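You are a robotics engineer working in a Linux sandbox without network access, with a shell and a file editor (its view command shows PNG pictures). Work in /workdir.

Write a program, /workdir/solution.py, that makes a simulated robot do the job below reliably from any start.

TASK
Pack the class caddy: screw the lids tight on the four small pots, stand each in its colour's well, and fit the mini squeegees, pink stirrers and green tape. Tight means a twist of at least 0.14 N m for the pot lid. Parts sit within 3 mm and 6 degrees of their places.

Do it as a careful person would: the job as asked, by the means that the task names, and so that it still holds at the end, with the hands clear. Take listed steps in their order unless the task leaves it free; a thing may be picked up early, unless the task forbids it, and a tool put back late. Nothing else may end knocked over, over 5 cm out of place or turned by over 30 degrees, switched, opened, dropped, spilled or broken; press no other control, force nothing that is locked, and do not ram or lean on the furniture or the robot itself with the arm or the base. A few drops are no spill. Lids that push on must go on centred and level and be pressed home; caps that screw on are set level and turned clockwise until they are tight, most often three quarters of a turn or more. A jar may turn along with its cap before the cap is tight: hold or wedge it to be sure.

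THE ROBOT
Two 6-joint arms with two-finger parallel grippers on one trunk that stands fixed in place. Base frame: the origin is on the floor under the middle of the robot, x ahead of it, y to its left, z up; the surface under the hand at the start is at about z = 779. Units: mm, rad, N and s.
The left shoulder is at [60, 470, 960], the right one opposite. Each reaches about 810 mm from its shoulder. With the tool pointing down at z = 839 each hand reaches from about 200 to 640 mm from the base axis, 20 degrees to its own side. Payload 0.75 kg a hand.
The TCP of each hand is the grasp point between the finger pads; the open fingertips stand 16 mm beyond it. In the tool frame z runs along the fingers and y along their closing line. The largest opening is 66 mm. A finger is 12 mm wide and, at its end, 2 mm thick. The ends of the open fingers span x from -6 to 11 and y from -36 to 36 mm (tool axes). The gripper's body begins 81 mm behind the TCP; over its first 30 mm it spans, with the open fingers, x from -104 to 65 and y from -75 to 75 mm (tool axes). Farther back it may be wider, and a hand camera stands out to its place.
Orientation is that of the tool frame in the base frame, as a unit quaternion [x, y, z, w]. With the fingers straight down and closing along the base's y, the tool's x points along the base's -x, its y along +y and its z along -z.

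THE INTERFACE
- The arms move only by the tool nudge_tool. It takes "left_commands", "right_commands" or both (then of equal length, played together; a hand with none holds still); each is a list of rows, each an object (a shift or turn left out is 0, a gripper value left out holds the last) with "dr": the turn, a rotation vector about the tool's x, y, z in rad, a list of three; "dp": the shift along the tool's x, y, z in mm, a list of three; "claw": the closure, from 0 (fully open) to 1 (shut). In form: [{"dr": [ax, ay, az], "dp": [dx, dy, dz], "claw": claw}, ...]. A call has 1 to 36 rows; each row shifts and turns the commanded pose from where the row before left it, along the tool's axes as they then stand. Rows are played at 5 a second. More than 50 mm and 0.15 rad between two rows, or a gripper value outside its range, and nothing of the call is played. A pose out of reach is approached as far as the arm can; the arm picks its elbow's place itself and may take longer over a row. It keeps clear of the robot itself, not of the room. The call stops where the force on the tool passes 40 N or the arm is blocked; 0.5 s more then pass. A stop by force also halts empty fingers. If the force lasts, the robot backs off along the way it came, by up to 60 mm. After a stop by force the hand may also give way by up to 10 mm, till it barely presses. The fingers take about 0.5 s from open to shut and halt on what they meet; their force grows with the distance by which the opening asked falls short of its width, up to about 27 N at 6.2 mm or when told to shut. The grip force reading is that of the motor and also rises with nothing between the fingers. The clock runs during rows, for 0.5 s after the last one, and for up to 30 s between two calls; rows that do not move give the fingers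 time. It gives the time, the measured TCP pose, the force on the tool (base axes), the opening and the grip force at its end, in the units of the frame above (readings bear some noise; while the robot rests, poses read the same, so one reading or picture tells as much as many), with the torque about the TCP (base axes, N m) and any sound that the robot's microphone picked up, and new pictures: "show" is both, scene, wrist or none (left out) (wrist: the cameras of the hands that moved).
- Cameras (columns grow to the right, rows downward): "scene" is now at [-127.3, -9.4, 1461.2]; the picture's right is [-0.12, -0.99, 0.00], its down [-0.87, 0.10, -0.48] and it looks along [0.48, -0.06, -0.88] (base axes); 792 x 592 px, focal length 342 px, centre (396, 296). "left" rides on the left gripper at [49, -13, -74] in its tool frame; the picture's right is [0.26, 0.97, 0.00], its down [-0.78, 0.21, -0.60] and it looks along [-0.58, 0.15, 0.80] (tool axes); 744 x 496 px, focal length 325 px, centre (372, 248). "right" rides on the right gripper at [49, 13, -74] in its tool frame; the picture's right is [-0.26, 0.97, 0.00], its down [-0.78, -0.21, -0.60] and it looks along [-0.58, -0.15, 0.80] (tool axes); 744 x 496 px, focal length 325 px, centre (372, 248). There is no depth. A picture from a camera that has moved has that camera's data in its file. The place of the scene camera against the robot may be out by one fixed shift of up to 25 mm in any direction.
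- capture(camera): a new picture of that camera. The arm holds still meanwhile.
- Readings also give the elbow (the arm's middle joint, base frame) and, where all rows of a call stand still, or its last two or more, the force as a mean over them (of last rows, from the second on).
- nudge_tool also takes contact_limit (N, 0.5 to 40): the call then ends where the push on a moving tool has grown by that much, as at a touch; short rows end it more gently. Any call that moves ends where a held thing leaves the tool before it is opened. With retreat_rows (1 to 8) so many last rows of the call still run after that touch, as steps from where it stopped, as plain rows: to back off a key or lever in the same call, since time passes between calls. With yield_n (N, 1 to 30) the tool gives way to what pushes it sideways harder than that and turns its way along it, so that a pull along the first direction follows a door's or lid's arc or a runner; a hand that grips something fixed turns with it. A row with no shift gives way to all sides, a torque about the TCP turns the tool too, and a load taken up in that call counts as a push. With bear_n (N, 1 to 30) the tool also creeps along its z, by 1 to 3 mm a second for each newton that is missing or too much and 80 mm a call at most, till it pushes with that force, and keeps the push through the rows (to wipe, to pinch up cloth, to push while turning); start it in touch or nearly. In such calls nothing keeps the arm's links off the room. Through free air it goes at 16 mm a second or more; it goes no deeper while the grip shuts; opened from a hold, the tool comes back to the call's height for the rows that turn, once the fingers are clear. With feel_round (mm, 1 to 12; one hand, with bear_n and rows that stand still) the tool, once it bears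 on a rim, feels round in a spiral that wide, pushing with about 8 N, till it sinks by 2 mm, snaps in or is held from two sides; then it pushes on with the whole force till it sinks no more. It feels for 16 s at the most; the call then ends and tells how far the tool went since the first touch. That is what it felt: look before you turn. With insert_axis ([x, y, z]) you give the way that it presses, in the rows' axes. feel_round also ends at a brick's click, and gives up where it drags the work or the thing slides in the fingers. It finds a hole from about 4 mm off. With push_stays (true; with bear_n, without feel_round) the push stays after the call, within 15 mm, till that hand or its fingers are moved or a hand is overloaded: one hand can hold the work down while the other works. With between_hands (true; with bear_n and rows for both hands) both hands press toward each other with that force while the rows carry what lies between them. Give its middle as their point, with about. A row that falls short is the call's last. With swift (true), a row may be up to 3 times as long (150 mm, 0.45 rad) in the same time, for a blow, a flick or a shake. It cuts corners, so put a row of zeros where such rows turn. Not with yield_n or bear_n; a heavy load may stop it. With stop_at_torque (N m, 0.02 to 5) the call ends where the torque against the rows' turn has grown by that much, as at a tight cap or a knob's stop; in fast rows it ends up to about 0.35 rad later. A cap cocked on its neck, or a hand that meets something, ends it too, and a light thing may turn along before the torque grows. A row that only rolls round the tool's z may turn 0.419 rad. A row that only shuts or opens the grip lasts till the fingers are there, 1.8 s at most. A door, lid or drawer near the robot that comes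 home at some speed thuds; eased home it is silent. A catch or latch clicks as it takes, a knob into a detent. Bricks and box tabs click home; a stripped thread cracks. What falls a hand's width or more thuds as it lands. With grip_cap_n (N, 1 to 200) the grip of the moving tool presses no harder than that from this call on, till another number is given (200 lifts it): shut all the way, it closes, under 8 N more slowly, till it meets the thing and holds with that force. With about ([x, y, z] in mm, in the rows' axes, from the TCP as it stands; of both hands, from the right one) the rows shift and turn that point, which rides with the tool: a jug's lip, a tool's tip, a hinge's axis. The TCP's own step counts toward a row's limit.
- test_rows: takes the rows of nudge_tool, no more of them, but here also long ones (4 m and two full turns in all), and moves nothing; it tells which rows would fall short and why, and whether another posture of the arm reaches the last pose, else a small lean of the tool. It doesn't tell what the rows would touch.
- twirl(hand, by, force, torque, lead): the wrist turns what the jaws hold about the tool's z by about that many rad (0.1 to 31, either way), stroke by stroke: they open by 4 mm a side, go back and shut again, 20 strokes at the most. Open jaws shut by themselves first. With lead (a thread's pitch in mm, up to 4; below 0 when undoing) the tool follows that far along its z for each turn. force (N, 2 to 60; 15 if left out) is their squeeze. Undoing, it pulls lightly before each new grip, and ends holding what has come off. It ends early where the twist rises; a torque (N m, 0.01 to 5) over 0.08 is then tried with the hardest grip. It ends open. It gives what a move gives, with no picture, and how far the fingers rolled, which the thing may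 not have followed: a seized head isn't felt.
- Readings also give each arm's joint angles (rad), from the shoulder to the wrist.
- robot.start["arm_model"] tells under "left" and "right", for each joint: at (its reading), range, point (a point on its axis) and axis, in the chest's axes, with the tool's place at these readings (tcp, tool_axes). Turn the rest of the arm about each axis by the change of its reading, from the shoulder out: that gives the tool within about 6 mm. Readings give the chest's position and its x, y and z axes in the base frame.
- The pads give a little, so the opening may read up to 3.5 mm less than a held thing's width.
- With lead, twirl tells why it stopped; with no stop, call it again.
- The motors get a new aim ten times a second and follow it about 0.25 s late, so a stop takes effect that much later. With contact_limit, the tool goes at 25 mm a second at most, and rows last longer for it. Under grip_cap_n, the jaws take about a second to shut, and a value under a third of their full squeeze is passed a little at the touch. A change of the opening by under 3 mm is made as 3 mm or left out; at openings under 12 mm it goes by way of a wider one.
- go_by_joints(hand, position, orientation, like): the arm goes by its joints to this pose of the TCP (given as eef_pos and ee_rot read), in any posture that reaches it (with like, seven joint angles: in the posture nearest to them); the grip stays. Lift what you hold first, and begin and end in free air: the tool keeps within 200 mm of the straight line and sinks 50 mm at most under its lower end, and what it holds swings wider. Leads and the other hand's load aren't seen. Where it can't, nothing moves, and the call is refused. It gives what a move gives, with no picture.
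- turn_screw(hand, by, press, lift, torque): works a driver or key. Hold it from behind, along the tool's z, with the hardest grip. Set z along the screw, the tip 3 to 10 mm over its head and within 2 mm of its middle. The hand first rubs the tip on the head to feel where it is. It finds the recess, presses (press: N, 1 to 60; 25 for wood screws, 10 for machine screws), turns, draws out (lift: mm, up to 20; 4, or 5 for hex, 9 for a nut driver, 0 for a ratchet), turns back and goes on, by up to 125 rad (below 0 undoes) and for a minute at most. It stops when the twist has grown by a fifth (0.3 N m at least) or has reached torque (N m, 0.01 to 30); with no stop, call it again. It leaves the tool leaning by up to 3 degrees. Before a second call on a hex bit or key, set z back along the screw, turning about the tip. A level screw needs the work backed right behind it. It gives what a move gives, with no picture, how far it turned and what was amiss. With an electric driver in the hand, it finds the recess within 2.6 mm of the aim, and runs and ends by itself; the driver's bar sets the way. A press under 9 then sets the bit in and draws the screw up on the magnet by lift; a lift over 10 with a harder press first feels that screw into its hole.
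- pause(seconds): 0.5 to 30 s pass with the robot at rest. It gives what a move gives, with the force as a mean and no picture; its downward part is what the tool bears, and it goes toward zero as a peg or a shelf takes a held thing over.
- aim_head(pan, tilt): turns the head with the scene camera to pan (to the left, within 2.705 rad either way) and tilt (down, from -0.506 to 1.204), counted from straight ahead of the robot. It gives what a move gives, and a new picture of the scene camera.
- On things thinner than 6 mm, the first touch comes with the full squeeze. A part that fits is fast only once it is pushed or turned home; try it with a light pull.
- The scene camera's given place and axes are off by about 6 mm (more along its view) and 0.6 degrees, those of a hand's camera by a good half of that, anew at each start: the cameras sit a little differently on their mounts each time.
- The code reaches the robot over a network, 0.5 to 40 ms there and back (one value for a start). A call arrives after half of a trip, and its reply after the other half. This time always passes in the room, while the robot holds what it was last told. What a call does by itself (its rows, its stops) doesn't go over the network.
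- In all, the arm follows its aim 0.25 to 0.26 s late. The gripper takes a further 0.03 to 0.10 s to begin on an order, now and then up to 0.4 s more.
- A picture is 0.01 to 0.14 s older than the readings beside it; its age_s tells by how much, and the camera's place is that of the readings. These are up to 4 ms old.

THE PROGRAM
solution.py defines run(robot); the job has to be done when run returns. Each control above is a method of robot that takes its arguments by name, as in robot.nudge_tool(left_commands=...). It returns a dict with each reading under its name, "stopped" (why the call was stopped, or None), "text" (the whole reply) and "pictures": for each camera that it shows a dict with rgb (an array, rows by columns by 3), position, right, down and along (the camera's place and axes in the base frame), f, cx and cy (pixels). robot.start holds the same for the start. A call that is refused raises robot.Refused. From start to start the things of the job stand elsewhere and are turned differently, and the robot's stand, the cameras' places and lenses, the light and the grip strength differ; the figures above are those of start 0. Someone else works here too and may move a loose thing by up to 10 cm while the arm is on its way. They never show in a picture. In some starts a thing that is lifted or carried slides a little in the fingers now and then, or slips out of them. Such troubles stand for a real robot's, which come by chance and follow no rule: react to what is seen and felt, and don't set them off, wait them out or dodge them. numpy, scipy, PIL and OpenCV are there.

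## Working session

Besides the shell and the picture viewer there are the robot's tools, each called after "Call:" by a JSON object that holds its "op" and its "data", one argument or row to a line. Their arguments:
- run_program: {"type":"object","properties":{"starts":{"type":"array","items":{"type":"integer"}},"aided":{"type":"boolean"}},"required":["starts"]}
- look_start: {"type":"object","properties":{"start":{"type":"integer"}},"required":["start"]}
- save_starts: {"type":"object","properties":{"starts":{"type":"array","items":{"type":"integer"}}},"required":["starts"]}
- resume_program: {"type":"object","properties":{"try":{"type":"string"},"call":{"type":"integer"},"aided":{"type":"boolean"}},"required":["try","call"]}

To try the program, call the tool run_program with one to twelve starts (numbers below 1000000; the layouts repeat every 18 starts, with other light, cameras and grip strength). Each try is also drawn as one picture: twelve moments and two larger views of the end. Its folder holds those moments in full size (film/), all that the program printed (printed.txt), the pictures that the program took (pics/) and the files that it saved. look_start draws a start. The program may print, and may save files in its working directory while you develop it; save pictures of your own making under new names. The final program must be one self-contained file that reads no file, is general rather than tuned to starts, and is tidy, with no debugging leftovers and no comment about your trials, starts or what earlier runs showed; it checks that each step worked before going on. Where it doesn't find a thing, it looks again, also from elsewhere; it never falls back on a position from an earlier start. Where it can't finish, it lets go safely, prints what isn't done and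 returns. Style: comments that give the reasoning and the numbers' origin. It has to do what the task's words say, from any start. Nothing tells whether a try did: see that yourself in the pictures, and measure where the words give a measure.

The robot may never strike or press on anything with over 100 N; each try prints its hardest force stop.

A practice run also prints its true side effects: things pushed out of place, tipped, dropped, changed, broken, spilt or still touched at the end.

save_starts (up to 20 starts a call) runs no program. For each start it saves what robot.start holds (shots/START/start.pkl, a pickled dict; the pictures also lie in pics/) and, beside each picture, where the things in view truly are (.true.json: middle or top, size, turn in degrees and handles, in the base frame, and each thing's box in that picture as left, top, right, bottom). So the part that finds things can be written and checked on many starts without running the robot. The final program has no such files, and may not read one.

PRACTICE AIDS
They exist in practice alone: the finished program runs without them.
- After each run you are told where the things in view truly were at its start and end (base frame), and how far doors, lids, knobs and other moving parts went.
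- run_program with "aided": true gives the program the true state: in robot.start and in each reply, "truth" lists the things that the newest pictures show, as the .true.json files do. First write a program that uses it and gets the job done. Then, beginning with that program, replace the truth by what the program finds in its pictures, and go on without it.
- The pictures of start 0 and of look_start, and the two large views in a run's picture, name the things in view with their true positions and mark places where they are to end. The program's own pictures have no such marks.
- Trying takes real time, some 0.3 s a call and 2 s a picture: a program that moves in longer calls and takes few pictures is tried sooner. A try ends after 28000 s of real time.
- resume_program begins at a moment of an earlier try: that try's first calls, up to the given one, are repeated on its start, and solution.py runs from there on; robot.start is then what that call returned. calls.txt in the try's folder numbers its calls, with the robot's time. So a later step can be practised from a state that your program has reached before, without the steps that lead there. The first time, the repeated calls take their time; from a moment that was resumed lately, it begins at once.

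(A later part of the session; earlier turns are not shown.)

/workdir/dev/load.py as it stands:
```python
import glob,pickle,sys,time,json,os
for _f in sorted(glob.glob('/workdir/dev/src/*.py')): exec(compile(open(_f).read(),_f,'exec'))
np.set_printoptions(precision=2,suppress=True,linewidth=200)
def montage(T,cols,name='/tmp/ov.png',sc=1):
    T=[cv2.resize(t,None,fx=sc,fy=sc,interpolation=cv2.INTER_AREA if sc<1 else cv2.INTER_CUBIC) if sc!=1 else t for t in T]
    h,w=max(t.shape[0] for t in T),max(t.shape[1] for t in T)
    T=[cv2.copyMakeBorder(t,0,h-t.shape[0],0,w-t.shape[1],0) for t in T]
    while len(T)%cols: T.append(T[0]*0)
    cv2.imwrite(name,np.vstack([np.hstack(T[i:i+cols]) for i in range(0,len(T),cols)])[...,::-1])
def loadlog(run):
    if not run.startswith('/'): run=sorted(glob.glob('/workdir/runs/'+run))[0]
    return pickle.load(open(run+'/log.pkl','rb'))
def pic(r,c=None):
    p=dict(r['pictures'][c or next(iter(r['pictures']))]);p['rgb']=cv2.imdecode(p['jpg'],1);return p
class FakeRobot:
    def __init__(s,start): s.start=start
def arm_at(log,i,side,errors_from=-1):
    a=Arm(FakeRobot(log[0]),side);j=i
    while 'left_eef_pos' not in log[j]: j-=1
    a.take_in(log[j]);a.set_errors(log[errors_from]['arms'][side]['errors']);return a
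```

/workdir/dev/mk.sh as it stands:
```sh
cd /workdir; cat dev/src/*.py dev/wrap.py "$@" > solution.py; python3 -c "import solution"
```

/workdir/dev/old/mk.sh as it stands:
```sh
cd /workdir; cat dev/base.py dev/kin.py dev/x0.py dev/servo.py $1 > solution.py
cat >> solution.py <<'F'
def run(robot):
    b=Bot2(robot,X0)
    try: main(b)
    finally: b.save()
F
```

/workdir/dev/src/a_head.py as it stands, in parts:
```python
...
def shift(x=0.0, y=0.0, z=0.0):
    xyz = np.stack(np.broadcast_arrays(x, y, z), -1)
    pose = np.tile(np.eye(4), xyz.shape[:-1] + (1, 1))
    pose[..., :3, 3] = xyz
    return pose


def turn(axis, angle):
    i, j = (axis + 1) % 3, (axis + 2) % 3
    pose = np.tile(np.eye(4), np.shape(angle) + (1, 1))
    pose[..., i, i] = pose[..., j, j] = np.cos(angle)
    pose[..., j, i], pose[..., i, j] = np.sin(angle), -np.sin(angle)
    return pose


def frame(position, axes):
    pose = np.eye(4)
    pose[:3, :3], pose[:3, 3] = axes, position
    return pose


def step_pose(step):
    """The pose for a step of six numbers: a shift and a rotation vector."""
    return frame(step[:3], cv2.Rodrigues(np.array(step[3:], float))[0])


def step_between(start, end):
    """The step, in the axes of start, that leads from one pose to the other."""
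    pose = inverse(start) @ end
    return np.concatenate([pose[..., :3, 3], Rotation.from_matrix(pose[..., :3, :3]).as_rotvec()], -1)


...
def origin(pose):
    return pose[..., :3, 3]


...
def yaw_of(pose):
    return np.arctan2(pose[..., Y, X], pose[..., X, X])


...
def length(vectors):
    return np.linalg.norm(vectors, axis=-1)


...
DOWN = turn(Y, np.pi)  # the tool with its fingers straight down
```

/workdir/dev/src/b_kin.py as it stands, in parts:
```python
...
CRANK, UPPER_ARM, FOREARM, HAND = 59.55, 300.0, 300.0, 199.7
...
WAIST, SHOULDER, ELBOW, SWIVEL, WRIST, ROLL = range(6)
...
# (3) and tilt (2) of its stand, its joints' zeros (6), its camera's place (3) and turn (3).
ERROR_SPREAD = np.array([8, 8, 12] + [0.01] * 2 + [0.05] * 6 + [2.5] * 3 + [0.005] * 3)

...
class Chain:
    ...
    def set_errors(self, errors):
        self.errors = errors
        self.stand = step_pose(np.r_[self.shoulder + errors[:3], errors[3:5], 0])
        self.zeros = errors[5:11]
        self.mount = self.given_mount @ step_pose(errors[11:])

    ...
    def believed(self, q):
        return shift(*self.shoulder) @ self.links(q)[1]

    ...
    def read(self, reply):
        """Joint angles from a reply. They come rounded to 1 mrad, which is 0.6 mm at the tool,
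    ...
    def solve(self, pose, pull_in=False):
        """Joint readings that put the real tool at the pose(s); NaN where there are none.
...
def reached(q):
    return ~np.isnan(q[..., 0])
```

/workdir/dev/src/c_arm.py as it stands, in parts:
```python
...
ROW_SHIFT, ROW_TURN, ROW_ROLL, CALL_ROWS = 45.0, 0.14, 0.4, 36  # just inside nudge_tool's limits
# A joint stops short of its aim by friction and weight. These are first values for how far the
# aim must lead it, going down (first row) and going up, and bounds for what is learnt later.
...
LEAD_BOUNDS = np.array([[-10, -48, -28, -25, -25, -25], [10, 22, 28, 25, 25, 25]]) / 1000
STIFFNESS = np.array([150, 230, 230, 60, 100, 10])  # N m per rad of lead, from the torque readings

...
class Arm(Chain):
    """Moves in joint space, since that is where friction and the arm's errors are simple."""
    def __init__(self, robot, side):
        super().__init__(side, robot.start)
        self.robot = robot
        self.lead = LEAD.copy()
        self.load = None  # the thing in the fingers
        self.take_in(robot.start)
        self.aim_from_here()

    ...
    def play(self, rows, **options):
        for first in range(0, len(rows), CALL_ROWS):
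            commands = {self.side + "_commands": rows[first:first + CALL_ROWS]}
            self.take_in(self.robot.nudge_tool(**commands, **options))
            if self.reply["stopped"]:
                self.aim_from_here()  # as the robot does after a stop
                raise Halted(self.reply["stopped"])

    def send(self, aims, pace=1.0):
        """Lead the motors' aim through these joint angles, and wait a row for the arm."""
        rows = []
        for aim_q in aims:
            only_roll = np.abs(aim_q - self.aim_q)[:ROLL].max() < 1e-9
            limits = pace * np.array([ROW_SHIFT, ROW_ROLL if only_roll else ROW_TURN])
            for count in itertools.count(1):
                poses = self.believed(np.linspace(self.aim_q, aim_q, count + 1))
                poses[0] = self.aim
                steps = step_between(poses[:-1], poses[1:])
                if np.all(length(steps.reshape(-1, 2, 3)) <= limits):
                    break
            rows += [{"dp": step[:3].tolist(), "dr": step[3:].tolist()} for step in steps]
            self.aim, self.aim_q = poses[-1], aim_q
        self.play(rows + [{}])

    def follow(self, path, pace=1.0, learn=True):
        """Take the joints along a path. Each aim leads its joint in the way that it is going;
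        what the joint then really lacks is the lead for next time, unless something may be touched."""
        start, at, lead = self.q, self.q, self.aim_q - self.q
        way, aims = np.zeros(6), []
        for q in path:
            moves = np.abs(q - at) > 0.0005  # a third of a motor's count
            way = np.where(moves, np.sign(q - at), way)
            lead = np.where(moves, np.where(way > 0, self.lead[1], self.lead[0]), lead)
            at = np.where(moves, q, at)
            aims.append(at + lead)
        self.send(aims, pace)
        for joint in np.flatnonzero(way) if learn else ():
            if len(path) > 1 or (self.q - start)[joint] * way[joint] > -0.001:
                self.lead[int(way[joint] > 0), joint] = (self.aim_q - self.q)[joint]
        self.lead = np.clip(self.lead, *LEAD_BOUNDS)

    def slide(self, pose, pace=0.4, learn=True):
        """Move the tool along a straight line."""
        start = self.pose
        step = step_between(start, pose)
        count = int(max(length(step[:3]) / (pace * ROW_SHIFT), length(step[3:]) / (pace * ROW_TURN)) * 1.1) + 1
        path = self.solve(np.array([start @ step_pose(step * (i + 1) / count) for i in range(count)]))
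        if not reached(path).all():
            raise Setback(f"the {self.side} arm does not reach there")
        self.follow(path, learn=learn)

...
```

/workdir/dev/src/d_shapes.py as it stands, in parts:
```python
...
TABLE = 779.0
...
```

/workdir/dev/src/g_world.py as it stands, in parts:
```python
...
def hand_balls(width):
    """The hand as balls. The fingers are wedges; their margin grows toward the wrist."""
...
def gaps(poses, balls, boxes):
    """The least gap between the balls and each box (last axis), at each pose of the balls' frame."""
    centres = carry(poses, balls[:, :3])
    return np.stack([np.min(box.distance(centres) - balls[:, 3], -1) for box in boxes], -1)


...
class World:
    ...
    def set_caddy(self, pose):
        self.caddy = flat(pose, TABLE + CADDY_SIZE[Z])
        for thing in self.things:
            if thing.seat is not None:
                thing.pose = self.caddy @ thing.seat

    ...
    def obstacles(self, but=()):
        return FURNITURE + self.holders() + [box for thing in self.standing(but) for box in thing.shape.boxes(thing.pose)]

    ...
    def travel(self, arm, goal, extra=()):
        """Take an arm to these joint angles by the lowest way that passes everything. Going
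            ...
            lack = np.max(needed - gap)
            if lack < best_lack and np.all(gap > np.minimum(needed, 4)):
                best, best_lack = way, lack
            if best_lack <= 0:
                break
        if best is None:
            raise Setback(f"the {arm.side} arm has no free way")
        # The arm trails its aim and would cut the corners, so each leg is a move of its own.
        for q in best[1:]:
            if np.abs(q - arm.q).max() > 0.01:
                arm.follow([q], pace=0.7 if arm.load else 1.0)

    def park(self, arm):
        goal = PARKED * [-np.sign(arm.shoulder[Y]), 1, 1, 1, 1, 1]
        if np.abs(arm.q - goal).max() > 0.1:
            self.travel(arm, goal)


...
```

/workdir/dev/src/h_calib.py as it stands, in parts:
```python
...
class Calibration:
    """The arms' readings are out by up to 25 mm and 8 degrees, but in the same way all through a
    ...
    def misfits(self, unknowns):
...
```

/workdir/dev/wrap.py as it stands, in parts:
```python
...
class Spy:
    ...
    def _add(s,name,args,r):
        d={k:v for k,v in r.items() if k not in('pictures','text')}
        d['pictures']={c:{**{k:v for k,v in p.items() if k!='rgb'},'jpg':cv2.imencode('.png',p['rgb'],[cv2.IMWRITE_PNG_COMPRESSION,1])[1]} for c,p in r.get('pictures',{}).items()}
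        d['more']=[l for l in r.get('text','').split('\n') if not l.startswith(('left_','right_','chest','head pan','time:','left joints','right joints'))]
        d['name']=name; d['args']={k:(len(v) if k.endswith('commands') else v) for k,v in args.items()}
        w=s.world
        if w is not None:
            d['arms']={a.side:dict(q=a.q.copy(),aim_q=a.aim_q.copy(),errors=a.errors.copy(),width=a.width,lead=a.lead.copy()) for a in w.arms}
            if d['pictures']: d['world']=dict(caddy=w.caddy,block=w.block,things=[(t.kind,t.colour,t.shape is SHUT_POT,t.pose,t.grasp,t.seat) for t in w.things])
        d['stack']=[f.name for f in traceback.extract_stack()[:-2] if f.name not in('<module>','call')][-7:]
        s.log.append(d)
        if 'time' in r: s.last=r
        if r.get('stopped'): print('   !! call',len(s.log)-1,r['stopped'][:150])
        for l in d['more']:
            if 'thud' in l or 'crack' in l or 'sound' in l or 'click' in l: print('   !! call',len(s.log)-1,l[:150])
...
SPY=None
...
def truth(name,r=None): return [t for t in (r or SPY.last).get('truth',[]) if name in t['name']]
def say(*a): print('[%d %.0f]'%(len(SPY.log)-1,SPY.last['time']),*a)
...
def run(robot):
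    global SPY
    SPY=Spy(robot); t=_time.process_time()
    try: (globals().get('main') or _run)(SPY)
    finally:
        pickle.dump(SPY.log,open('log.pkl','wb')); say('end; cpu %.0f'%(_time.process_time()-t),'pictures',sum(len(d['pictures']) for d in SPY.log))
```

```bash
cd /workdir; cat > /tmp/t12.py <<'E'
exec(open('/workdir/dev/load.py').read())
log=loadlog('019_start0');o=pickle.load(open('/tmp/res.pkl','rb'))['r1_4']
keep=[k for k,x in enumerate(o) if any(lo<=x[0]<lo+16 for lo in(53,71,89,107,125))];o=o[keep]
a=arm_at(log,5,'left');a.set_errors(np.zeros(17))
P=np.array([frame(x[7:10],Rotation.from_quat(x[10:14]).as_matrix()) for x in o]);QA=a.solve(P);Q=np.array([a.read(log[int(i)]) for i in o[:,0]])
def scan(x,e,periods):
    e=e-e.mean();s=[abs(np.mean(e*np.exp(2j*np.pi*x/p)))/e.std() for p in periods];k=np.argmax(s);return round(periods[k],5),round(s[k],2),round(e.std(),4)
for k in range(3): print('xyz',k,scan(o[:,7+k],o[:,1+k],np.arange(.4,4,.001)))
for k in range(6): print('q',k,scan(QA[:,k]*1000,(Q-QA)[:,k]*1000,np.arange(1,20,.002)))
W=origin(P)-HAND*P[:,:3,2];Wm=origin(a.believed(Q))-HAND*a.believed(Q)[:,:3,2]
print('wrist pos std',(Wm-W).std(0),'tcp',o[:,1:4].std(0),'rot',o[:,4:7].std(0))
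print(np.corrcoef((Q-QA).T).round(2))
for nm,ang in(('euler',Rotation.from_matrix(P[:,:3,:3]).as_euler('xyz')),('rotvec',Rotation.from_matrix(P[:,:3,:3]).as_rotvec()),('quat',o[:,10:14])):
    for k in range(ang.shape[1]): print(nm,k,[scan(ang[:,k]*1000,o[:,4+j],np.arange(1,30,.01)) for j in range(3)])
print(np.c_[o[:,0],(Q-QA)*1000][:32].round(1))
E
python3 /tmp/t12.py
```

```text
xyz 0 (np.float64(0.509), np.float64(0.28), np.float64(0.5139))
xyz 1 (np.float64(0.904), np.float64(0.28), np.float64(0.5863))
xyz 2 (np.float64(0.509), np.float64(0.22), np.float64(0.6745))
q 0 (np.float64(1.366), np.float64(0.24), np.float64(1.3975))
q 1 (np.float64(1.522), np.float64(0.26), np.float64(2.0257))
q 2 (np.float64(3.324), np.float64(0.33), np.float64(2.4882))
q 3 (np.float64(2.354), np.float64(0.27), np.float64(1.9873))
q 4 (np.float64(2.588), np.float64(0.26), np.float64(2.2147))
q 5 (np.float64(1.572), np.float64(0.27), np.float64(2.7324))
wrist pos std [0.66 0.6  0.71] tcp [0.51 0.59 0.67] rot [2.59 2.45 2.74]
[[ 1.   -0.09  0.09 -0.49  0.07  0.34]
 [-0.09  1.   -0.64  0.18  0.52  0.05]
 [ 0.09 -0.64  1.   -0.19 -0.7   0.13]
 [-0.49  0.18 -0.19  1.    0.06  0.17]
 [ 0.07  0.52 -0.7   0.06  1.   -0.06]
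 [ 0.34  0.05  0.13  0.17 -0.06  1.  ]]
euler 0 [(np.float64(3.36), np.float64(0.27), np.float64(2.5885)), (np.float64(7.52), np.float64(0.25), np.float64(2.4548)), (np.float64(1.21), np.float64(0.28), np.float64(2.7351))]
euler 1 [(np.float64(2.68), np.float64(0.28), np.float64(2.5885)), (np.float64(1.39), np.float64(0.3), np.float64(2.4548)), (np.float64(1.35), np.float64(0.28), np.float64(2.7351))]
euler 2 [(np.float64(29.99), np.float64(0.26), np.float64(2.5885)), (np.float64(3.75), np.float64(0.21), np.float64(2.4548)), (np.float64(6.96), np.float64(0.25), np.float64(2.7351))]
rotvec 0 [(np.float64(1.09), np.float64(0.25), np.float64(2.5885)), (np.float64(2.98), np.float64(0.25), np.float64(2.4548)), (np.float64(1.8), np.float64(0.28), np.float64(2.7351))]
rotvec 1 [(np.float64(2.48), np.float64(0.28), np.float64(2.5885)), (np.float64(4.69), np.float64(0.25), np.float64(2.4548)), (np.float64(2.59), np.float64(0.29), np.float64(2.7351))]
rotvec 2 [(np.float64(1.32), np.float64(0.24), np.float64(2.5885)), (np.float64(4.11), np.float64(0.23), np.float64(2.4548)), (np.float64(1.99), np.float64(0.26), np.float64(2.7351))]
quat 0 [(np.float64(27.53), np.float64(0.26), np.float64(2.5885)), (np.float64(1.38), np.float64(0.22), np.float64(2.4548)), (np.float64(5.69), np.float64(0.24), np.float64(2.7351))]
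quat 1 [(np.float64(4.41), np.float64(0.25), np.float64(2.5885)), (np.float64(5.04), np.float64(0.22), np.float64(2.4548)), (np.float64(1.25), np.float64(0.19), np.float64(2.7351))]
quat 2 [(np.float64(1.38), np.float64(0.2), np.float64(2.5885)), (np.float64(1.58), np.float64(0.27), np.float64(2.4548)), (np.float64(8.47), np.float64(0.18), np.float64(2.7351))]
quat 3 [(np.float64(1.98), np.float64(0.33), np.float64(2.5885)), (np.float64(1.16), np.float64(0.26), np.float64(2.4548)), (np.float64(1.0), np.float64(0.29), np.float64(2.7351))]
[[53.  -5.  16.5  3.5 -0.6  1.6 -3.5]
 [54.  -4.3 19.6  2.4  1.6  2.3 -4.5]
 [55.  -2.6 17.   1.7 -1.9  2.6 -3.2]
 [56.  -2.  18.2  4.6 -4.5 -0.3 -3.5]
 [57.  -4.6 19.9  4.7 -0.1  0.6 -1. ]
 [58.  -5.8 22.7  0.5  1.5  2.6 -2. ]
 [59.  -3.4 19.9  2.9 -1.1  1.8 -0. ]
 [60.  -5.3 20.4  4.7  1.2 -1.  -2.6]
 [61.  -2.7 23.  -0.9 -1.6  5.8 -2. ]
 [62.  -1.6 20.1  1.1 -1.8  2.6 -2. ]
 [63.  -3.5 20.7  2.8 -2.6  5.  -4.9]
 [64.  -4.7 17.   4.1  3.2  2.3 -6. ]
 [65.  -3.6 19.3  5.4  1.3  0.9  2.1]
 [66.  -1.5 19.5  6.2 -2.1  1.3  2.5]
 [67.  -2.9 21.8  1.9 -1.4  5.7 -0.4]
 [68.  -3.9 14.5  5.1  1.2  2.1 -1.2]
 [71.  -1.4 22.   3.3 -0.6 -2.1  1.6]
 [72.  -1.6 19.1  4.2 -0.5  0.  -1. ]
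 [73.  -1.7 22.5  2.7  2.1  2.6  1. ]
 [74.  -0.5 18.   8.1 -4.7 -3.7 -0.7]
 [75.  -1.7 20.4  4.3 -2.8  3.5  1.8]
 [76.  -5.4 18.2  5.7  2.8  0.3 -4.3]
 [77.  -0.8 17.7  6.3 -5.  -0.4 -4.4]
 [78.  -0.6 17.   3.8 -0.7  3.1  1.6]
 [79.  -4.  20.6  2.2 -1.9  2.2 -3. ]
 [80.  -1.8 16.7  2.4 -1.8  4.2 -2.6]
 [81.  -1.  18.2  4.1 -3.1  3.3 -1.8]
 [82.  -2.2 13.6 11.  -3.2 -4.9 -2.6]
 [83.  -3.6 17.5  8.4 -2.1  2.4 -4.6]
 [84.  -2.9 16.2  7.4 -2.4 -2.8 -4. ]
 [85.  -1.3 16.2  7.2 -8.5 -0.6 -3.5]
 [86.  -5.3 16.9  7.5 -1.3 -3.8 -6.7]]
```

```bash
cd /workdir/dev/src; python3 - <<'E'
s=open('c_arm.py').read()
a=s.index('# A joint stops short');b=s.index('STIFFNESS')
s=s[:a]+'''# A joint stops short of its aim by friction and weight. So the aim must lead it by this much when
# its angle falls (first row) or rises; the shoulder needs more for each rad that it leans out.
LEAD = np.array([[-3, -15, -7, -3, -6, -3], [3, 8, 7, 3, 2, 3]]) / 1000
LEAD_PER_LEAN = np.array([[0, -17, 0, 0, 0, 0], [0, -6, 0, 0, 0, 0]]) / 1000
MOST_TRIM = np.array([6, 16, 20, 15, 15, 15]) / 1000  # a joint that lacks more is being held back
'''+s[b:]
s=s.replace("self.lead = LEAD.copy()\n","self.trim = np.zeros((2, 6))  # what is learnt on the spot, on top of LEAD\n")
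a=s.index('    def send(');b=s.index('    def slide(')
s=s[:a]+'''    def send(self, aims, pace=1.0):
        """Lead the motors' aim through these joint angles."""
        rows = []
        for aim_q in aims:
            only_roll = np.abs(aim_q - self.aim_q)[:ROLL].max() < 1e-9
            limits = pace * np.array([ROW_SHIFT, ROW_ROLL if only_roll else ROW_TURN])
            for count in itertools.count(1):
                poses = self.believed(np.linspace(self.aim_q, aim_q, count + 1))
                if np.all(length(step_between(poses[:-1], poses[1:]).reshape(-1, 2, 3)) <= limits):
                    break
            for pose in poses[1:]:
                # The robot rounds each row; doing so here keeps both counts of the aim the same.
                step = step_between(self.aim, pose)
                rows.append({"dp": step[:3].round(1).tolist(), "dr": step[3:].round(4).tolist()})
                self.aim = self.aim @ step_pose(rows[-1]["dp"] + rows[-1]["dr"])
            self.aim_q = aim_q
        self.play(rows + [{}] * (len(rows) > 2))  # after a longer move the arm needs a row to come to rest

    def follow(self, path, pace=1.0, learn=True):
        """Take the joints along a path, each aim leading its joint in the way that it is going.
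        In free air, what a joint then lacks trims its lead: by half, as half of it is chance."""
        start, at, lead = self.q, self.q, self.aim_q - self.q
        way, aims = np.zeros(6), []
        for q in path:
            moves = np.abs(q - at) > 0.0007  # half a motor's count
            way, at = np.where(moves, np.sign(q - at), way), np.where(moves, q, at)
            falling, rising = LEAD + LEAD_PER_LEAN * q[SHOULDER] + self.trim
            lead = np.where(moves, np.where(way > 0, rising, falling), lead)
            aims.append(at + lead)
        self.send(aims, pace)
        for joint in np.flatnonzero(way) if learn else ():
            if len(path) > 1 or (self.q - start)[joint] * way[joint] > -0.001:
                self.trim[int(way[joint] > 0), joint] += 0.5 * (at - self.q)[joint]
        self.trim = np.clip(self.trim, -MOST_TRIM, MOST_TRIM)

'''+s[b:]
open('c_arm.py','w').write(s)
s=open('g_world.py').read()
s=s.replace("""        for q in best[1:]:
            if np.abs(q - arm.q).max() > 0.01:
                arm.follow([q], pace=0.7 if arm.load else 1.0)""","""        arm.trim *= 0.5  # much of it held for the old posture only
        for before, q in zip(best, best[1:]):
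            if np.abs(q - before).max() > 0.001:
                arm.follow([q], pace=0.7 if arm.load else 1.0, learn=False)""")
open('g_world.py','w').write(s)
s=open('b_kin.py').read()
s=s.replace("[2.5] * 3 + [0.005] * 3","[2.5, 2.5, 6] + [0.005] * 3")
open('b_kin.py','w').write(s)
E
cd /workdir; sed -i 's/,lead=a.lead.copy()/,trim=a.trim.copy()/' dev/wrap.py
cat >> dev/wrap.py <<'E'
def fill_from_truth(w,T):
    P=lambda t,z:shift(t['centre'][0],t['centre'][1],z)@turn(Z,np.radians(t['yaw']))
    for kind,L in(('pot lid',w.lids),('squeegee',w.squeegees),('stirrer',w.stirrers),('tape',[w.tape])):
        for x,t in zip(L,[t for t in T if kind in t['name']]): x.pose=P(t,t['centre'][2]-t['size'][2]/2+x.shape.grip_height)
    for x in w.pots:
        for t in T:
            if x.colour+' paste' in t['name']: x.pose=P(t,TABLE+17)
    for t in T:
        if 'block' in t['name']: w.block=P(t,808)
E
cat > dev/exp/collect.py <<'E'
def main(robot):
    arms=[Arm(robot,s) for s in('left','right')];w=World(arms)
    c=truth('caddy')[0];w.set_caddy(shift(*c['centre'])@turn(Z,np.radians(c['yaw']))@shift(6,-5)@turn(Z,0.02))
    for a in arms: w.park(a)
    r=robot.aim_head(pan=0.0,tilt=0.95);T=r['truth']
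    cal=Calibration(w);cal.run();fill_from_truth(w,T)
    m=cal.misfits(cal.unknowns)[37:].reshape(-1,6)
    say('rms',np.sqrt((m**2).mean(0)),'looks',[len(v) for v in cal.looks.values()])
    rng=np.random.default_rng(int(abs(c['centre'][0]*7+c['centre'][1])))
    for a in arms:
        for t in w.things:
            p=origin(t.pose)
            if (p[1]>0)!=(a.side=='left'): continue
            flatpart=not t.shape.is_round
            hd=yaw_of(t.pose)+np.pi/2 if flatpart else np.arctan2(p[1]-a.shoulder[1],p[0]-60)
            for lean in np.radians([0,15,30,45,60])+(0.5*rng.integers(2) if flatpart else 0):
                fl=rng.integers(2) if flatpart else 0
                P=shift(*p)@turn(Z,hd)@turn(Y,-lean)@DOWN@turn(Z,np.pi*fl+(0 if flatpart or lean>0 else rng.uniform(-2,2)))@shift(-1,0,-60)
                q=a.solve(P)
                if reached(q) and gaps(P,hand_balls(66),w.obstacles()).min()>8:
                    w.travel(a,q);robot.capture(camera=a.side);SPY.log[-1]['target']=(t.kind,t.colour,t.pose);break
        w.park(a)
E
sh dev/mk.sh dev/exp/collect.py
```

```text
(no output)
```

Call:
{"op": "run_program", "data": {
  "starts": [104,105,106,107,108,109,110],
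  "aided": true
}}

```text
start 104: the program ran to its end; ended at 170 s after 97 calls; force stops 0; side effects: none; picture: runs/020_start104/film.png
truly, at the start (base frame, mm): class caddy middle [470.0, -17.0, 800.0], turned -96.0 degrees; red paste pot middle [425.0, 160.0, 797.0], turned -110.0 degrees; yellow paste pot middle [570.0, 244.0, 797.0], turned -107.0 degrees; white paste pot middle [410.0, 246.0, 797.0], turned 159.0 degrees; blue paste pot middle [565.0, 166.0, 797.0], turned -52.0 degrees; mini squeegee middle [509.0, -194.0, 810.0], turned -96.0 degrees; paddle stirrer middle [503.0, -250.0, 826.0], turned -96.0 degrees; mini squeegee middle [559.0, -199.0, 810.0], turned -96.0 degrees; paddle stirrer middle [553.0, -256.0, 826.0], turned -96.0 degrees; green tape roll middle [459.0, -348.0, 786.0], turned -153.0 degrees; pot lid middle [328.0, 78.0, 785.0], turned -56.0 degrees; pot lid middle [348.0, 169.0, 785.0], turned -135.0 degrees; pot lid middle [402.0, -198.0, 785.0], turned -129.0 degrees; pot lid middle [346.0, -4.0, 785.0], turned -82.0 degrees; drying block middle [532.0, -220.0, 793.0], turned -96.0 degrees
truly, at the end (base frame, mm): class caddy middle [470.0, -17.0, 800.0], turned -96.0 degrees; red paste pot middle [425.0, 160.0, 797.0], turned -110.0 degrees; yellow paste pot middle [570.0, 244.0, 797.0], turned -107.0 degrees; white paste pot middle [410.0, 246.0, 797.0], turned 159.0 degrees; blue paste pot middle [565.0, 166.0, 797.0], turned -52.0 degrees; mini squeegee middle [509.0, -194.0, 810.0], turned -96.0 degrees; paddle stirrer middle [503.0, -250.0, 826.0], turned -96.0 degrees; mini squeegee middle [559.0, -199.0, 810.0], turned -96.0 degrees; paddle stirrer middle [553.0, -256.0,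 826.0], turned -96.0 degrees; green tape roll middle [459.0, -348.0, 786.0], turned -153.0 degrees; pot lid middle [328.0, 78.0, 785.0], turned -56.0 degrees; pot lid middle [348.0, 169.0, 785.0], turned -135.0 degrees; pot lid middle [402.0, -198.0, 785.0], turned -129.0 degrees; pot lid middle [346.0, -4.0, 785.0], turned -82.0 degrees; drying block middle [532.0, -220.0, 793.0], turned -96.0 degrees
[63 118] rms [0.69 0.57 0.77 0.47 0.22 0.35] looks [8, 8]
[97 170] end; cpu 12 pictures 34

start 105: the program ran to its end; ended at 171 s after 100 calls; force stops 0; side effects: none; picture: runs/020_start105/film.png
truly, at the start (base frame, mm): class caddy middle [526.0, -11.0, 800.0], turned -91.0 degrees; red paste pot middle [454.0, 163.0, 797.0], turned -20.0 degrees; yellow paste pot middle [474.0, 242.0, 797.0], turned 145.0 degrees; white paste pot middle [365.0, 197.0, 797.0], turned -124.0 degrees; blue paste pot middle [580.0, 168.0, 797.0], turned -72.0 degrees; mini squeegee middle [470.0, -199.0, 810.0], turned -94.0 degrees; paddle stirrer middle [466.0, -256.0, 826.0], turned -94.0 degrees; mini squeegee middle [520.0, -203.0, 810.0], turned -94.0 degrees; paddle stirrer middle [516.0, -260.0, 826.0], turned -94.0 degrees; green tape roll middle [379.0, -246.0, 786.0], turned 89.0 degrees; pot lid middle [354.0, 8.0, 785.0], turned 11.0 degrees; pot lid middle [380.0, -169.0, 785.0], turned 17.0 degrees; pot lid middle [362.0, -84.0, 785.0], turned -102.0 degrees; pot lid middle [427.0, -336.0, 785.0], turned -143.0 degrees; drying block middle [493.0, -225.0, 793.0], turned -94.0 degrees
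truly, at the end (base frame, mm): class caddy middle [526.0, -11.0, 800.0], turned -91.0 degrees; red paste pot middle [454.0, 163.0, 797.0], turned -20.0 degrees; yellow paste pot middle [474.0, 242.0, 797.0], turned 145.0 degrees; white paste pot middle [365.0, 197.0, 797.0], turned -124.0 degrees; blue paste pot middle [580.0, 168.0, 797.0], turned -72.0 degrees; mini squeegee middle [470.0, -199.0, 810.0], turned -94.0 degrees; paddle stirrer middle [466.0, -256.0, 826.0], turned -94.0 degrees; mini squeegee middle [520.0, -203.0, 810.0], turned -94.0 degrees; paddle stirrer middle [516.0, -260.0, 826.0], turned -94.0 degrees; green tape roll middle [379.0, -246.0, 786.0], turned 89.0 degrees; pot lid middle [354.0, 8.0, 785.0], turned 11.0 degrees; pot lid middle [380.0, -169.0, 785.0], turned 17.0 degrees; pot lid middle [362.0, -84.0, 785.0], turned -102.0 degrees; pot lid middle [427.0, -336.0, 785.0], turned -143.0 degrees; drying block middle [493.0, -225.0, 793.0], turned -94.0 degrees
[64 122] rms [0.78 0.66 1.43 0.58 0.43 0.49] looks [8, 8]
[100 171] end; cpu 12 pictures 34

start 106: the program ran to its end; ended at 163 s after 98 calls; force stops 0; side effects: none; picture: runs/020_start106/film.png
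truly, at the start (base frame, mm): class caddy middle [476.0, 79.0, 800.0], turned -83.0 degrees; red paste pot middle [370.0, 267.0, 797.0], turned -97.0 degrees; yellow paste pot middle [482.0, 339.0, 797.0], turned 164.0 degrees; white paste pot middle [301.0, 188.0, 797.0], turned -140.0 degrees; blue paste pot middle [498.0, 262.0, 797.0], turned -72.0 degrees; mini squeegee middle [422.0, -102.0, 810.0], turned -86.0 degrees; paddle stirrer middle [425.0, -159.0, 826.0], turned -86.0 degrees; mini squeegee middle [472.0, -99.0, 810.0], turned -86.0 degrees; paddle stirrer middle [475.0, -155.0, 826.0], turned -86.0 degrees; green tape roll middle [458.0, -229.0, 786.0], turned 61.0 degrees; pot lid middle [345.0, 340.0, 785.0], turned 126.0 degrees; pot lid middle [303.0, 43.0, 785.0], turned -97.0 degrees; pot lid middle [350.0, -88.0, 785.0], turned -67.0 degrees; pot lid middle [332.0, -169.0, 785.0], turned 175.0 degrees; drying block middle [448.0, -124.0, 793.0], turned -86.0 degrees; backing sheet middle [722.0, 160.0, 779.0], its own corners [[572.0, 390.0, 779.0], [572.0, -70.0, 779.0], [872.0, -70.0, 779.0], [872.0, 390.0, 779.0]], 100% lying open
truly, at the end (base frame, mm): class caddy middle [476.0, 79.0, 800.0], turned -83.0 degrees; red paste pot middle [370.0, 267.0, 797.0], turned -97.0 degrees; yellow paste pot middle [482.0, 339.0, 797.0], turned 164.0 degrees; white paste pot middle [301.0, 188.0, 797.0], turned -140.0 degrees; blue paste pot middle [498.0, 262.0, 797.0], turned -72.0 degrees; mini squeegee middle [422.0, -102.0, 810.0], turned -86.0 degrees; paddle stirrer middle [425.0, -159.0, 826.0], turned -86.0 degrees; mini squeegee middle [472.0, -99.0, 810.0], turned -86.0 degrees; paddle stirrer middle [475.0, -155.0, 826.0],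 turned -86.0 degrees; green tape roll middle [458.0, -229.0, 786.0], turned 61.0 degrees; pot lid middle [345.0, 340.0, 785.0], turned 126.0 degrees; pot lid middle [303.0, 43.0, 785.0], turned -97.0 degrees; pot lid middle [350.0, -88.0, 785.0], turned -67.0 degrees; pot lid middle [332.0, -169.0, 785.0], turned 175.0 degrees; drying block middle [448.0, -124.0, 793.0], turned -86.0 degrees
[62 116] rms [0.75 0.63 0.54 0.59 0.27 0.51] looks [8, 8]
[98 163] end; cpu 11 pictures 33

start 107: the program ran to its end; ended at 159 s after 96 calls; force stops 0; side effects: none; picture: runs/020_start107/film.png
truly, at the start (base frame, mm): class caddy middle [520.0, 21.0, 800.0], turned -92.0 degrees; red paste pot middle [427.0, 199.0, 797.0], turned -115.0 degrees; yellow paste pot middle [411.0, 269.0, 797.0], turned 97.0 degrees; white paste pot middle [558.0, 289.0, 797.0], turned 140.0 degrees; blue paste pot middle [591.0, 192.0, 797.0], turned 87.0 degrees; mini squeegee middle [471.0, -199.0, 810.0], turned -88.0 degrees; paddle stirrer middle [473.0, -256.0, 826.0], turned -88.0 degrees; mini squeegee middle [521.0, -197.0, 810.0], turned -88.0 degrees; paddle stirrer middle [523.0, -254.0, 826.0], turned -88.0 degrees; green tape roll middle [358.0, -304.0, 786.0], turned 122.0 degrees; pot lid middle [338.0, 171.0, 785.0], turned 105.0 degrees; pot lid middle [322.0, 278.0, 785.0], turned -67.0 degrees; pot lid middle [363.0, -48.0, 785.0], turned -76.0 degrees; pot lid middle [379.0, 71.0, 785.0], turned 151.0 degrees; drying block middle [497.0, -222.0, 793.0], turned -88.0 degrees
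truly, at the end (base frame, mm): class caddy middle [520.0, 21.0, 800.0], turned -92.0 degrees; red paste pot middle [427.0, 199.0, 797.0], turned -115.0 degrees; yellow paste pot middle [411.0, 269.0, 797.0], turned 97.0 degrees; white paste pot middle [558.0, 289.0, 797.0], turned 140.0 degrees; blue paste pot middle [591.0, 192.0, 797.0], turned 87.0 degrees; mini squeegee middle [471.0, -199.0, 810.0], turned -88.0 degrees; paddle stirrer middle [473.0, -256.0, 826.0], turned -88.0 degrees; mini squeegee middle [521.0, -197.0, 810.0], turned -88.0 degrees; paddle stirrer middle [523.0, -254.0, 826.0], turned -88.0 degrees; green tape roll middle [358.0, -304.0, 786.0], turned 122.0 degrees; pot lid middle [338.0, 171.0, 785.0], turned 105.0 degrees; pot lid middle [322.0, 278.0, 785.0], turned -67.0 degrees; pot lid middle [363.0, -48.0, 785.0], turned -76.0 degrees; pot lid middle [379.0, 71.0, 785.0], turned 151.0 degrees; drying block middle [497.0, -222.0, 793.0], turned -88.0 degrees
[63 113] rms [0.74 0.76 0.58 0.52 0.3  0.44] looks [8, 8]
[96 159] end; cpu 12 pictures 34

start 108: the program ran to its end; ended at 156 s after 91 calls; force stops 0; side effects: none; picture: runs/020_start108/film.png
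truly, at the start (base frame, mm): class caddy middle [438.0, 44.0, 800.0], turned -97.0 degrees; red paste pot middle [280.0, 167.0, 797.0], turned 171.0 degrees; yellow paste pot middle [415.0, 285.0, 797.0], turned -96.0 degrees; white paste pot middle [312.0, 288.0, 797.0], turned -155.0 degrees; blue paste pot middle [489.0, 253.0, 797.0], turned -1.0 degrees; mini squeegee middle [400.0, -193.0, 810.0], turned -100.0 degrees; paddle stirrer middle [390.0, -249.0, 826.0], turned -100.0 degrees; mini squeegee middle [449.0, -202.0, 810.0], turned -100.0 degrees; paddle stirrer middle [439.0, -258.0, 826.0], turned -100.0 degrees; green tape roll middle [266.0, -225.0, 786.0], turned -122.0 degrees; pot lid middle [281.0, 90.0, 785.0], turned -164.0 degrees; pot lid middle [219.0, -5.0, 785.0], turned -126.0 degrees; pot lid middle [235.0, 234.0, 785.0], turned 173.0 degrees; pot lid middle [279.0, -95.0, 785.0], turned -61.0 degrees; drying block middle [421.0, -221.0, 793.0], turned -100.0 degrees
truly, at the end (base frame, mm): class caddy middle [438.0, 44.0, 800.0], turned -97.0 degrees; red paste pot middle [280.0, 167.0, 797.0], turned 171.0 degrees; yellow paste pot middle [415.0, 285.0, 797.0], turned -96.0 degrees; white paste pot middle [312.0, 288.0, 797.0], turned -155.0 degrees; blue paste pot middle [489.0, 253.0, 797.0], turned -1.0 degrees; mini squeegee middle [400.0, -193.0, 810.0], turned -100.0 degrees; paddle stirrer middle [390.0, -249.0, 826.0], turned -100.0 degrees; mini squeegee middle [449.0, -202.0, 810.0], turned -100.0 degrees; paddle stirrer middle [439.0, -258.0, 826.0], turned -100.0 degrees; green tape roll middle [266.0, -225.0, 786.0], turned -122.0 degrees; pot lid middle [281.0, 90.0, 785.0], turned -164.0 degrees; pot lid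 middle [219.0, -5.0, 785.0], turned -126.0 degrees; pot lid middle [235.0, 234.0, 785.0], turned 173.0 degrees; pot lid middle [279.0, -95.0, 785.0], turned -61.0 degrees; drying block middle [421.0, -221.0, 793.0], turned -100.0 degrees; screen transfer middle [703.0, -450.0, 789.0], its own corners [[556.0, -222.0, 789.0], [556.0, -679.0, 789.0], [850.0, -679.0, 789.0], [850.0, -222.0, 789.0]], 99% lying open
[56 102] rms [0.77 0.68 0.73 0.73 0.33 0.38] looks [8, 8]
[91 156] end; cpu 11 pictures 33

start 109: the program ran to its end; ended at 157 s after 93 calls; force stops 0; side effects: none; picture: runs/020_start109/film.png
truly, at the start (base frame, mm): class caddy middle [465.0, -65.0, 800.0], turned -90.0 degrees; red paste pot middle [334.0, 108.0, 797.0], turned -61.0 degrees; yellow paste pot middle [480.0, 191.0, 797.0], turned -166.0 degrees; white paste pot middle [347.0, 184.0, 797.0], turned 91.0 degrees; blue paste pot middle [461.0, 118.0, 797.0], turned -71.0 degrees; mini squeegee middle [383.0, -259.0, 810.0], turned -94.0 degrees; paddle stirrer middle [379.0, -316.0, 826.0], turned -94.0 degrees; mini squeegee middle [433.0, -263.0, 810.0], turned -94.0 degrees; paddle stirrer middle [428.0, -320.0, 826.0], turned -94.0 degrees; green tape roll middle [547.0, -300.0, 787.0], turned 97.0 degrees; pot lid middle [315.0, 6.0, 785.0], turned 123.0 degrees; pot lid middle [331.0, -161.0, 785.0], turned -115.0 degrees; pot lid middle [305.0, -301.0, 785.0], turned 82.0 degrees; pot lid middle [449.0, -395.0, 785.0], turned -136.0 degrees; drying block middle [406.0, -285.0, 793.0], turned -94.0 degrees
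truly, at the end (base frame, mm): class caddy middle [465.0, -65.0, 800.0], turned -90.0 degrees; red paste pot middle [334.0, 108.0, 797.0], turned -61.0 degrees; yellow paste pot middle [480.0, 191.0, 797.0], turned -166.0 degrees; white paste pot middle [347.0, 184.0, 797.0], turned 91.0 degrees; blue paste pot middle [461.0, 118.0, 797.0], turned -71.0 degrees; mini squeegee middle [383.0, -259.0, 810.0], turned -94.0 degrees; paddle stirrer middle [379.0, -316.0, 826.0], turned -94.0 degrees; mini squeegee middle [433.0, -263.0, 810.0], turned -94.0 degrees; paddle stirrer middle [428.0, -320.0, 826.0], turned -94.0 degrees; green tape roll middle [547.0, -300.0, 787.0], turned 97.0 degrees; pot lid middle [315.0, 6.0, 785.0], turned 123.0 degrees; pot lid middle [331.0, -161.0, 785.0], turned -115.0 degrees; pot lid middle [305.0, -301.0, 785.0], turned 82.0 degrees; pot lid middle [449.0, -395.0, 785.0], turned -136.0 degrees; drying block middle [406.0, -285.0, 793.0], turned -94.0 degrees
[57 110] rms [0.9  1.38 0.95 0.34 0.35 0.72] looks [8, 8]
[93 157] end; cpu 11 pictures 33

start 110: the program ran to its end; ended at 168 s after 98 calls; force stops 0; side effects: none; picture: runs/020_start110/film.png
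truly, at the start (base frame, mm): class caddy middle [540.0, 20.0, 800.0], turned -85.0 degrees; red paste pot middle [421.0, 46.0, 797.0], turned -177.0 degrees; yellow paste pot middle [583.0, 302.0, 797.0], turned -30.0 degrees; white paste pot middle [436.0, 270.0, 797.0], turned 74.0 degrees; blue paste pot middle [546.0, 225.0, 797.0], turned -104.0 degrees; mini squeegee middle [485.0, -153.0, 810.0], turned -90.0 degrees; paddle stirrer middle [485.0, -210.0, 826.0], turned -90.0 degrees; mini squeegee middle [535.0, -153.0, 810.0], turned -90.0 degrees; paddle stirrer middle [535.0, -210.0, 826.0], turned -90.0 degrees; green tape roll middle [462.0, -286.0, 786.0], turned -60.0 degrees; pot lid middle [323.0, 81.0, 785.0], turned -29.0 degrees; pot lid middle [407.0, 192.0, 785.0], turned -20.0 degrees; pot lid middle [369.0, -44.0, 785.0], turned -91.0 degrees; pot lid middle [367.0, -207.0, 785.0], turned 177.0 degrees; drying block middle [510.0, -177.0, 793.0], turned -90.0 degrees
truly, at the end (base frame, mm): class caddy middle [540.0, 20.0, 800.0], turned -85.0 degrees; red paste pot middle [421.0, 46.0, 797.0], turned -177.0 degrees; yellow paste pot middle [583.0, 302.0, 797.0], turned -30.0 degrees; white paste pot middle [436.0, 270.0, 797.0], turned 74.0 degrees; blue paste pot middle [546.0, 225.0, 797.0], turned -104.0 degrees; mini squeegee middle [485.0, -153.0, 810.0], turned -90.0 degrees; paddle stirrer middle [485.0, -210.0, 826.0], turned -90.0 degrees; mini squeegee middle [535.0, -153.0, 810.0], turned -90.0 degrees; paddle stirrer middle [535.0, -210.0, 826.0], turned -90.0 degrees; green tape roll middle [462.0, -286.0, 786.0], turned -60.0 degrees; pot lid middle [323.0, 81.0, 785.0], turned -29.0 degrees; pot lid middle [407.0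, 192.0, 785.0], turned -20.0 degrees; pot lid middle [369.0, -44.0, 785.0], turned -91.0 degrees; pot lid middle [367.0, -207.0, 785.0], turned 177.0 degrees; drying block middle [510.0, -177.0, 793.0], turned -90.0 degrees
[64 127] rms [0.6  0.31 0.31 0.7  0.39 0.3 ] looks [8, 8]
[98 168] end; cpu 11 pictures 33
```

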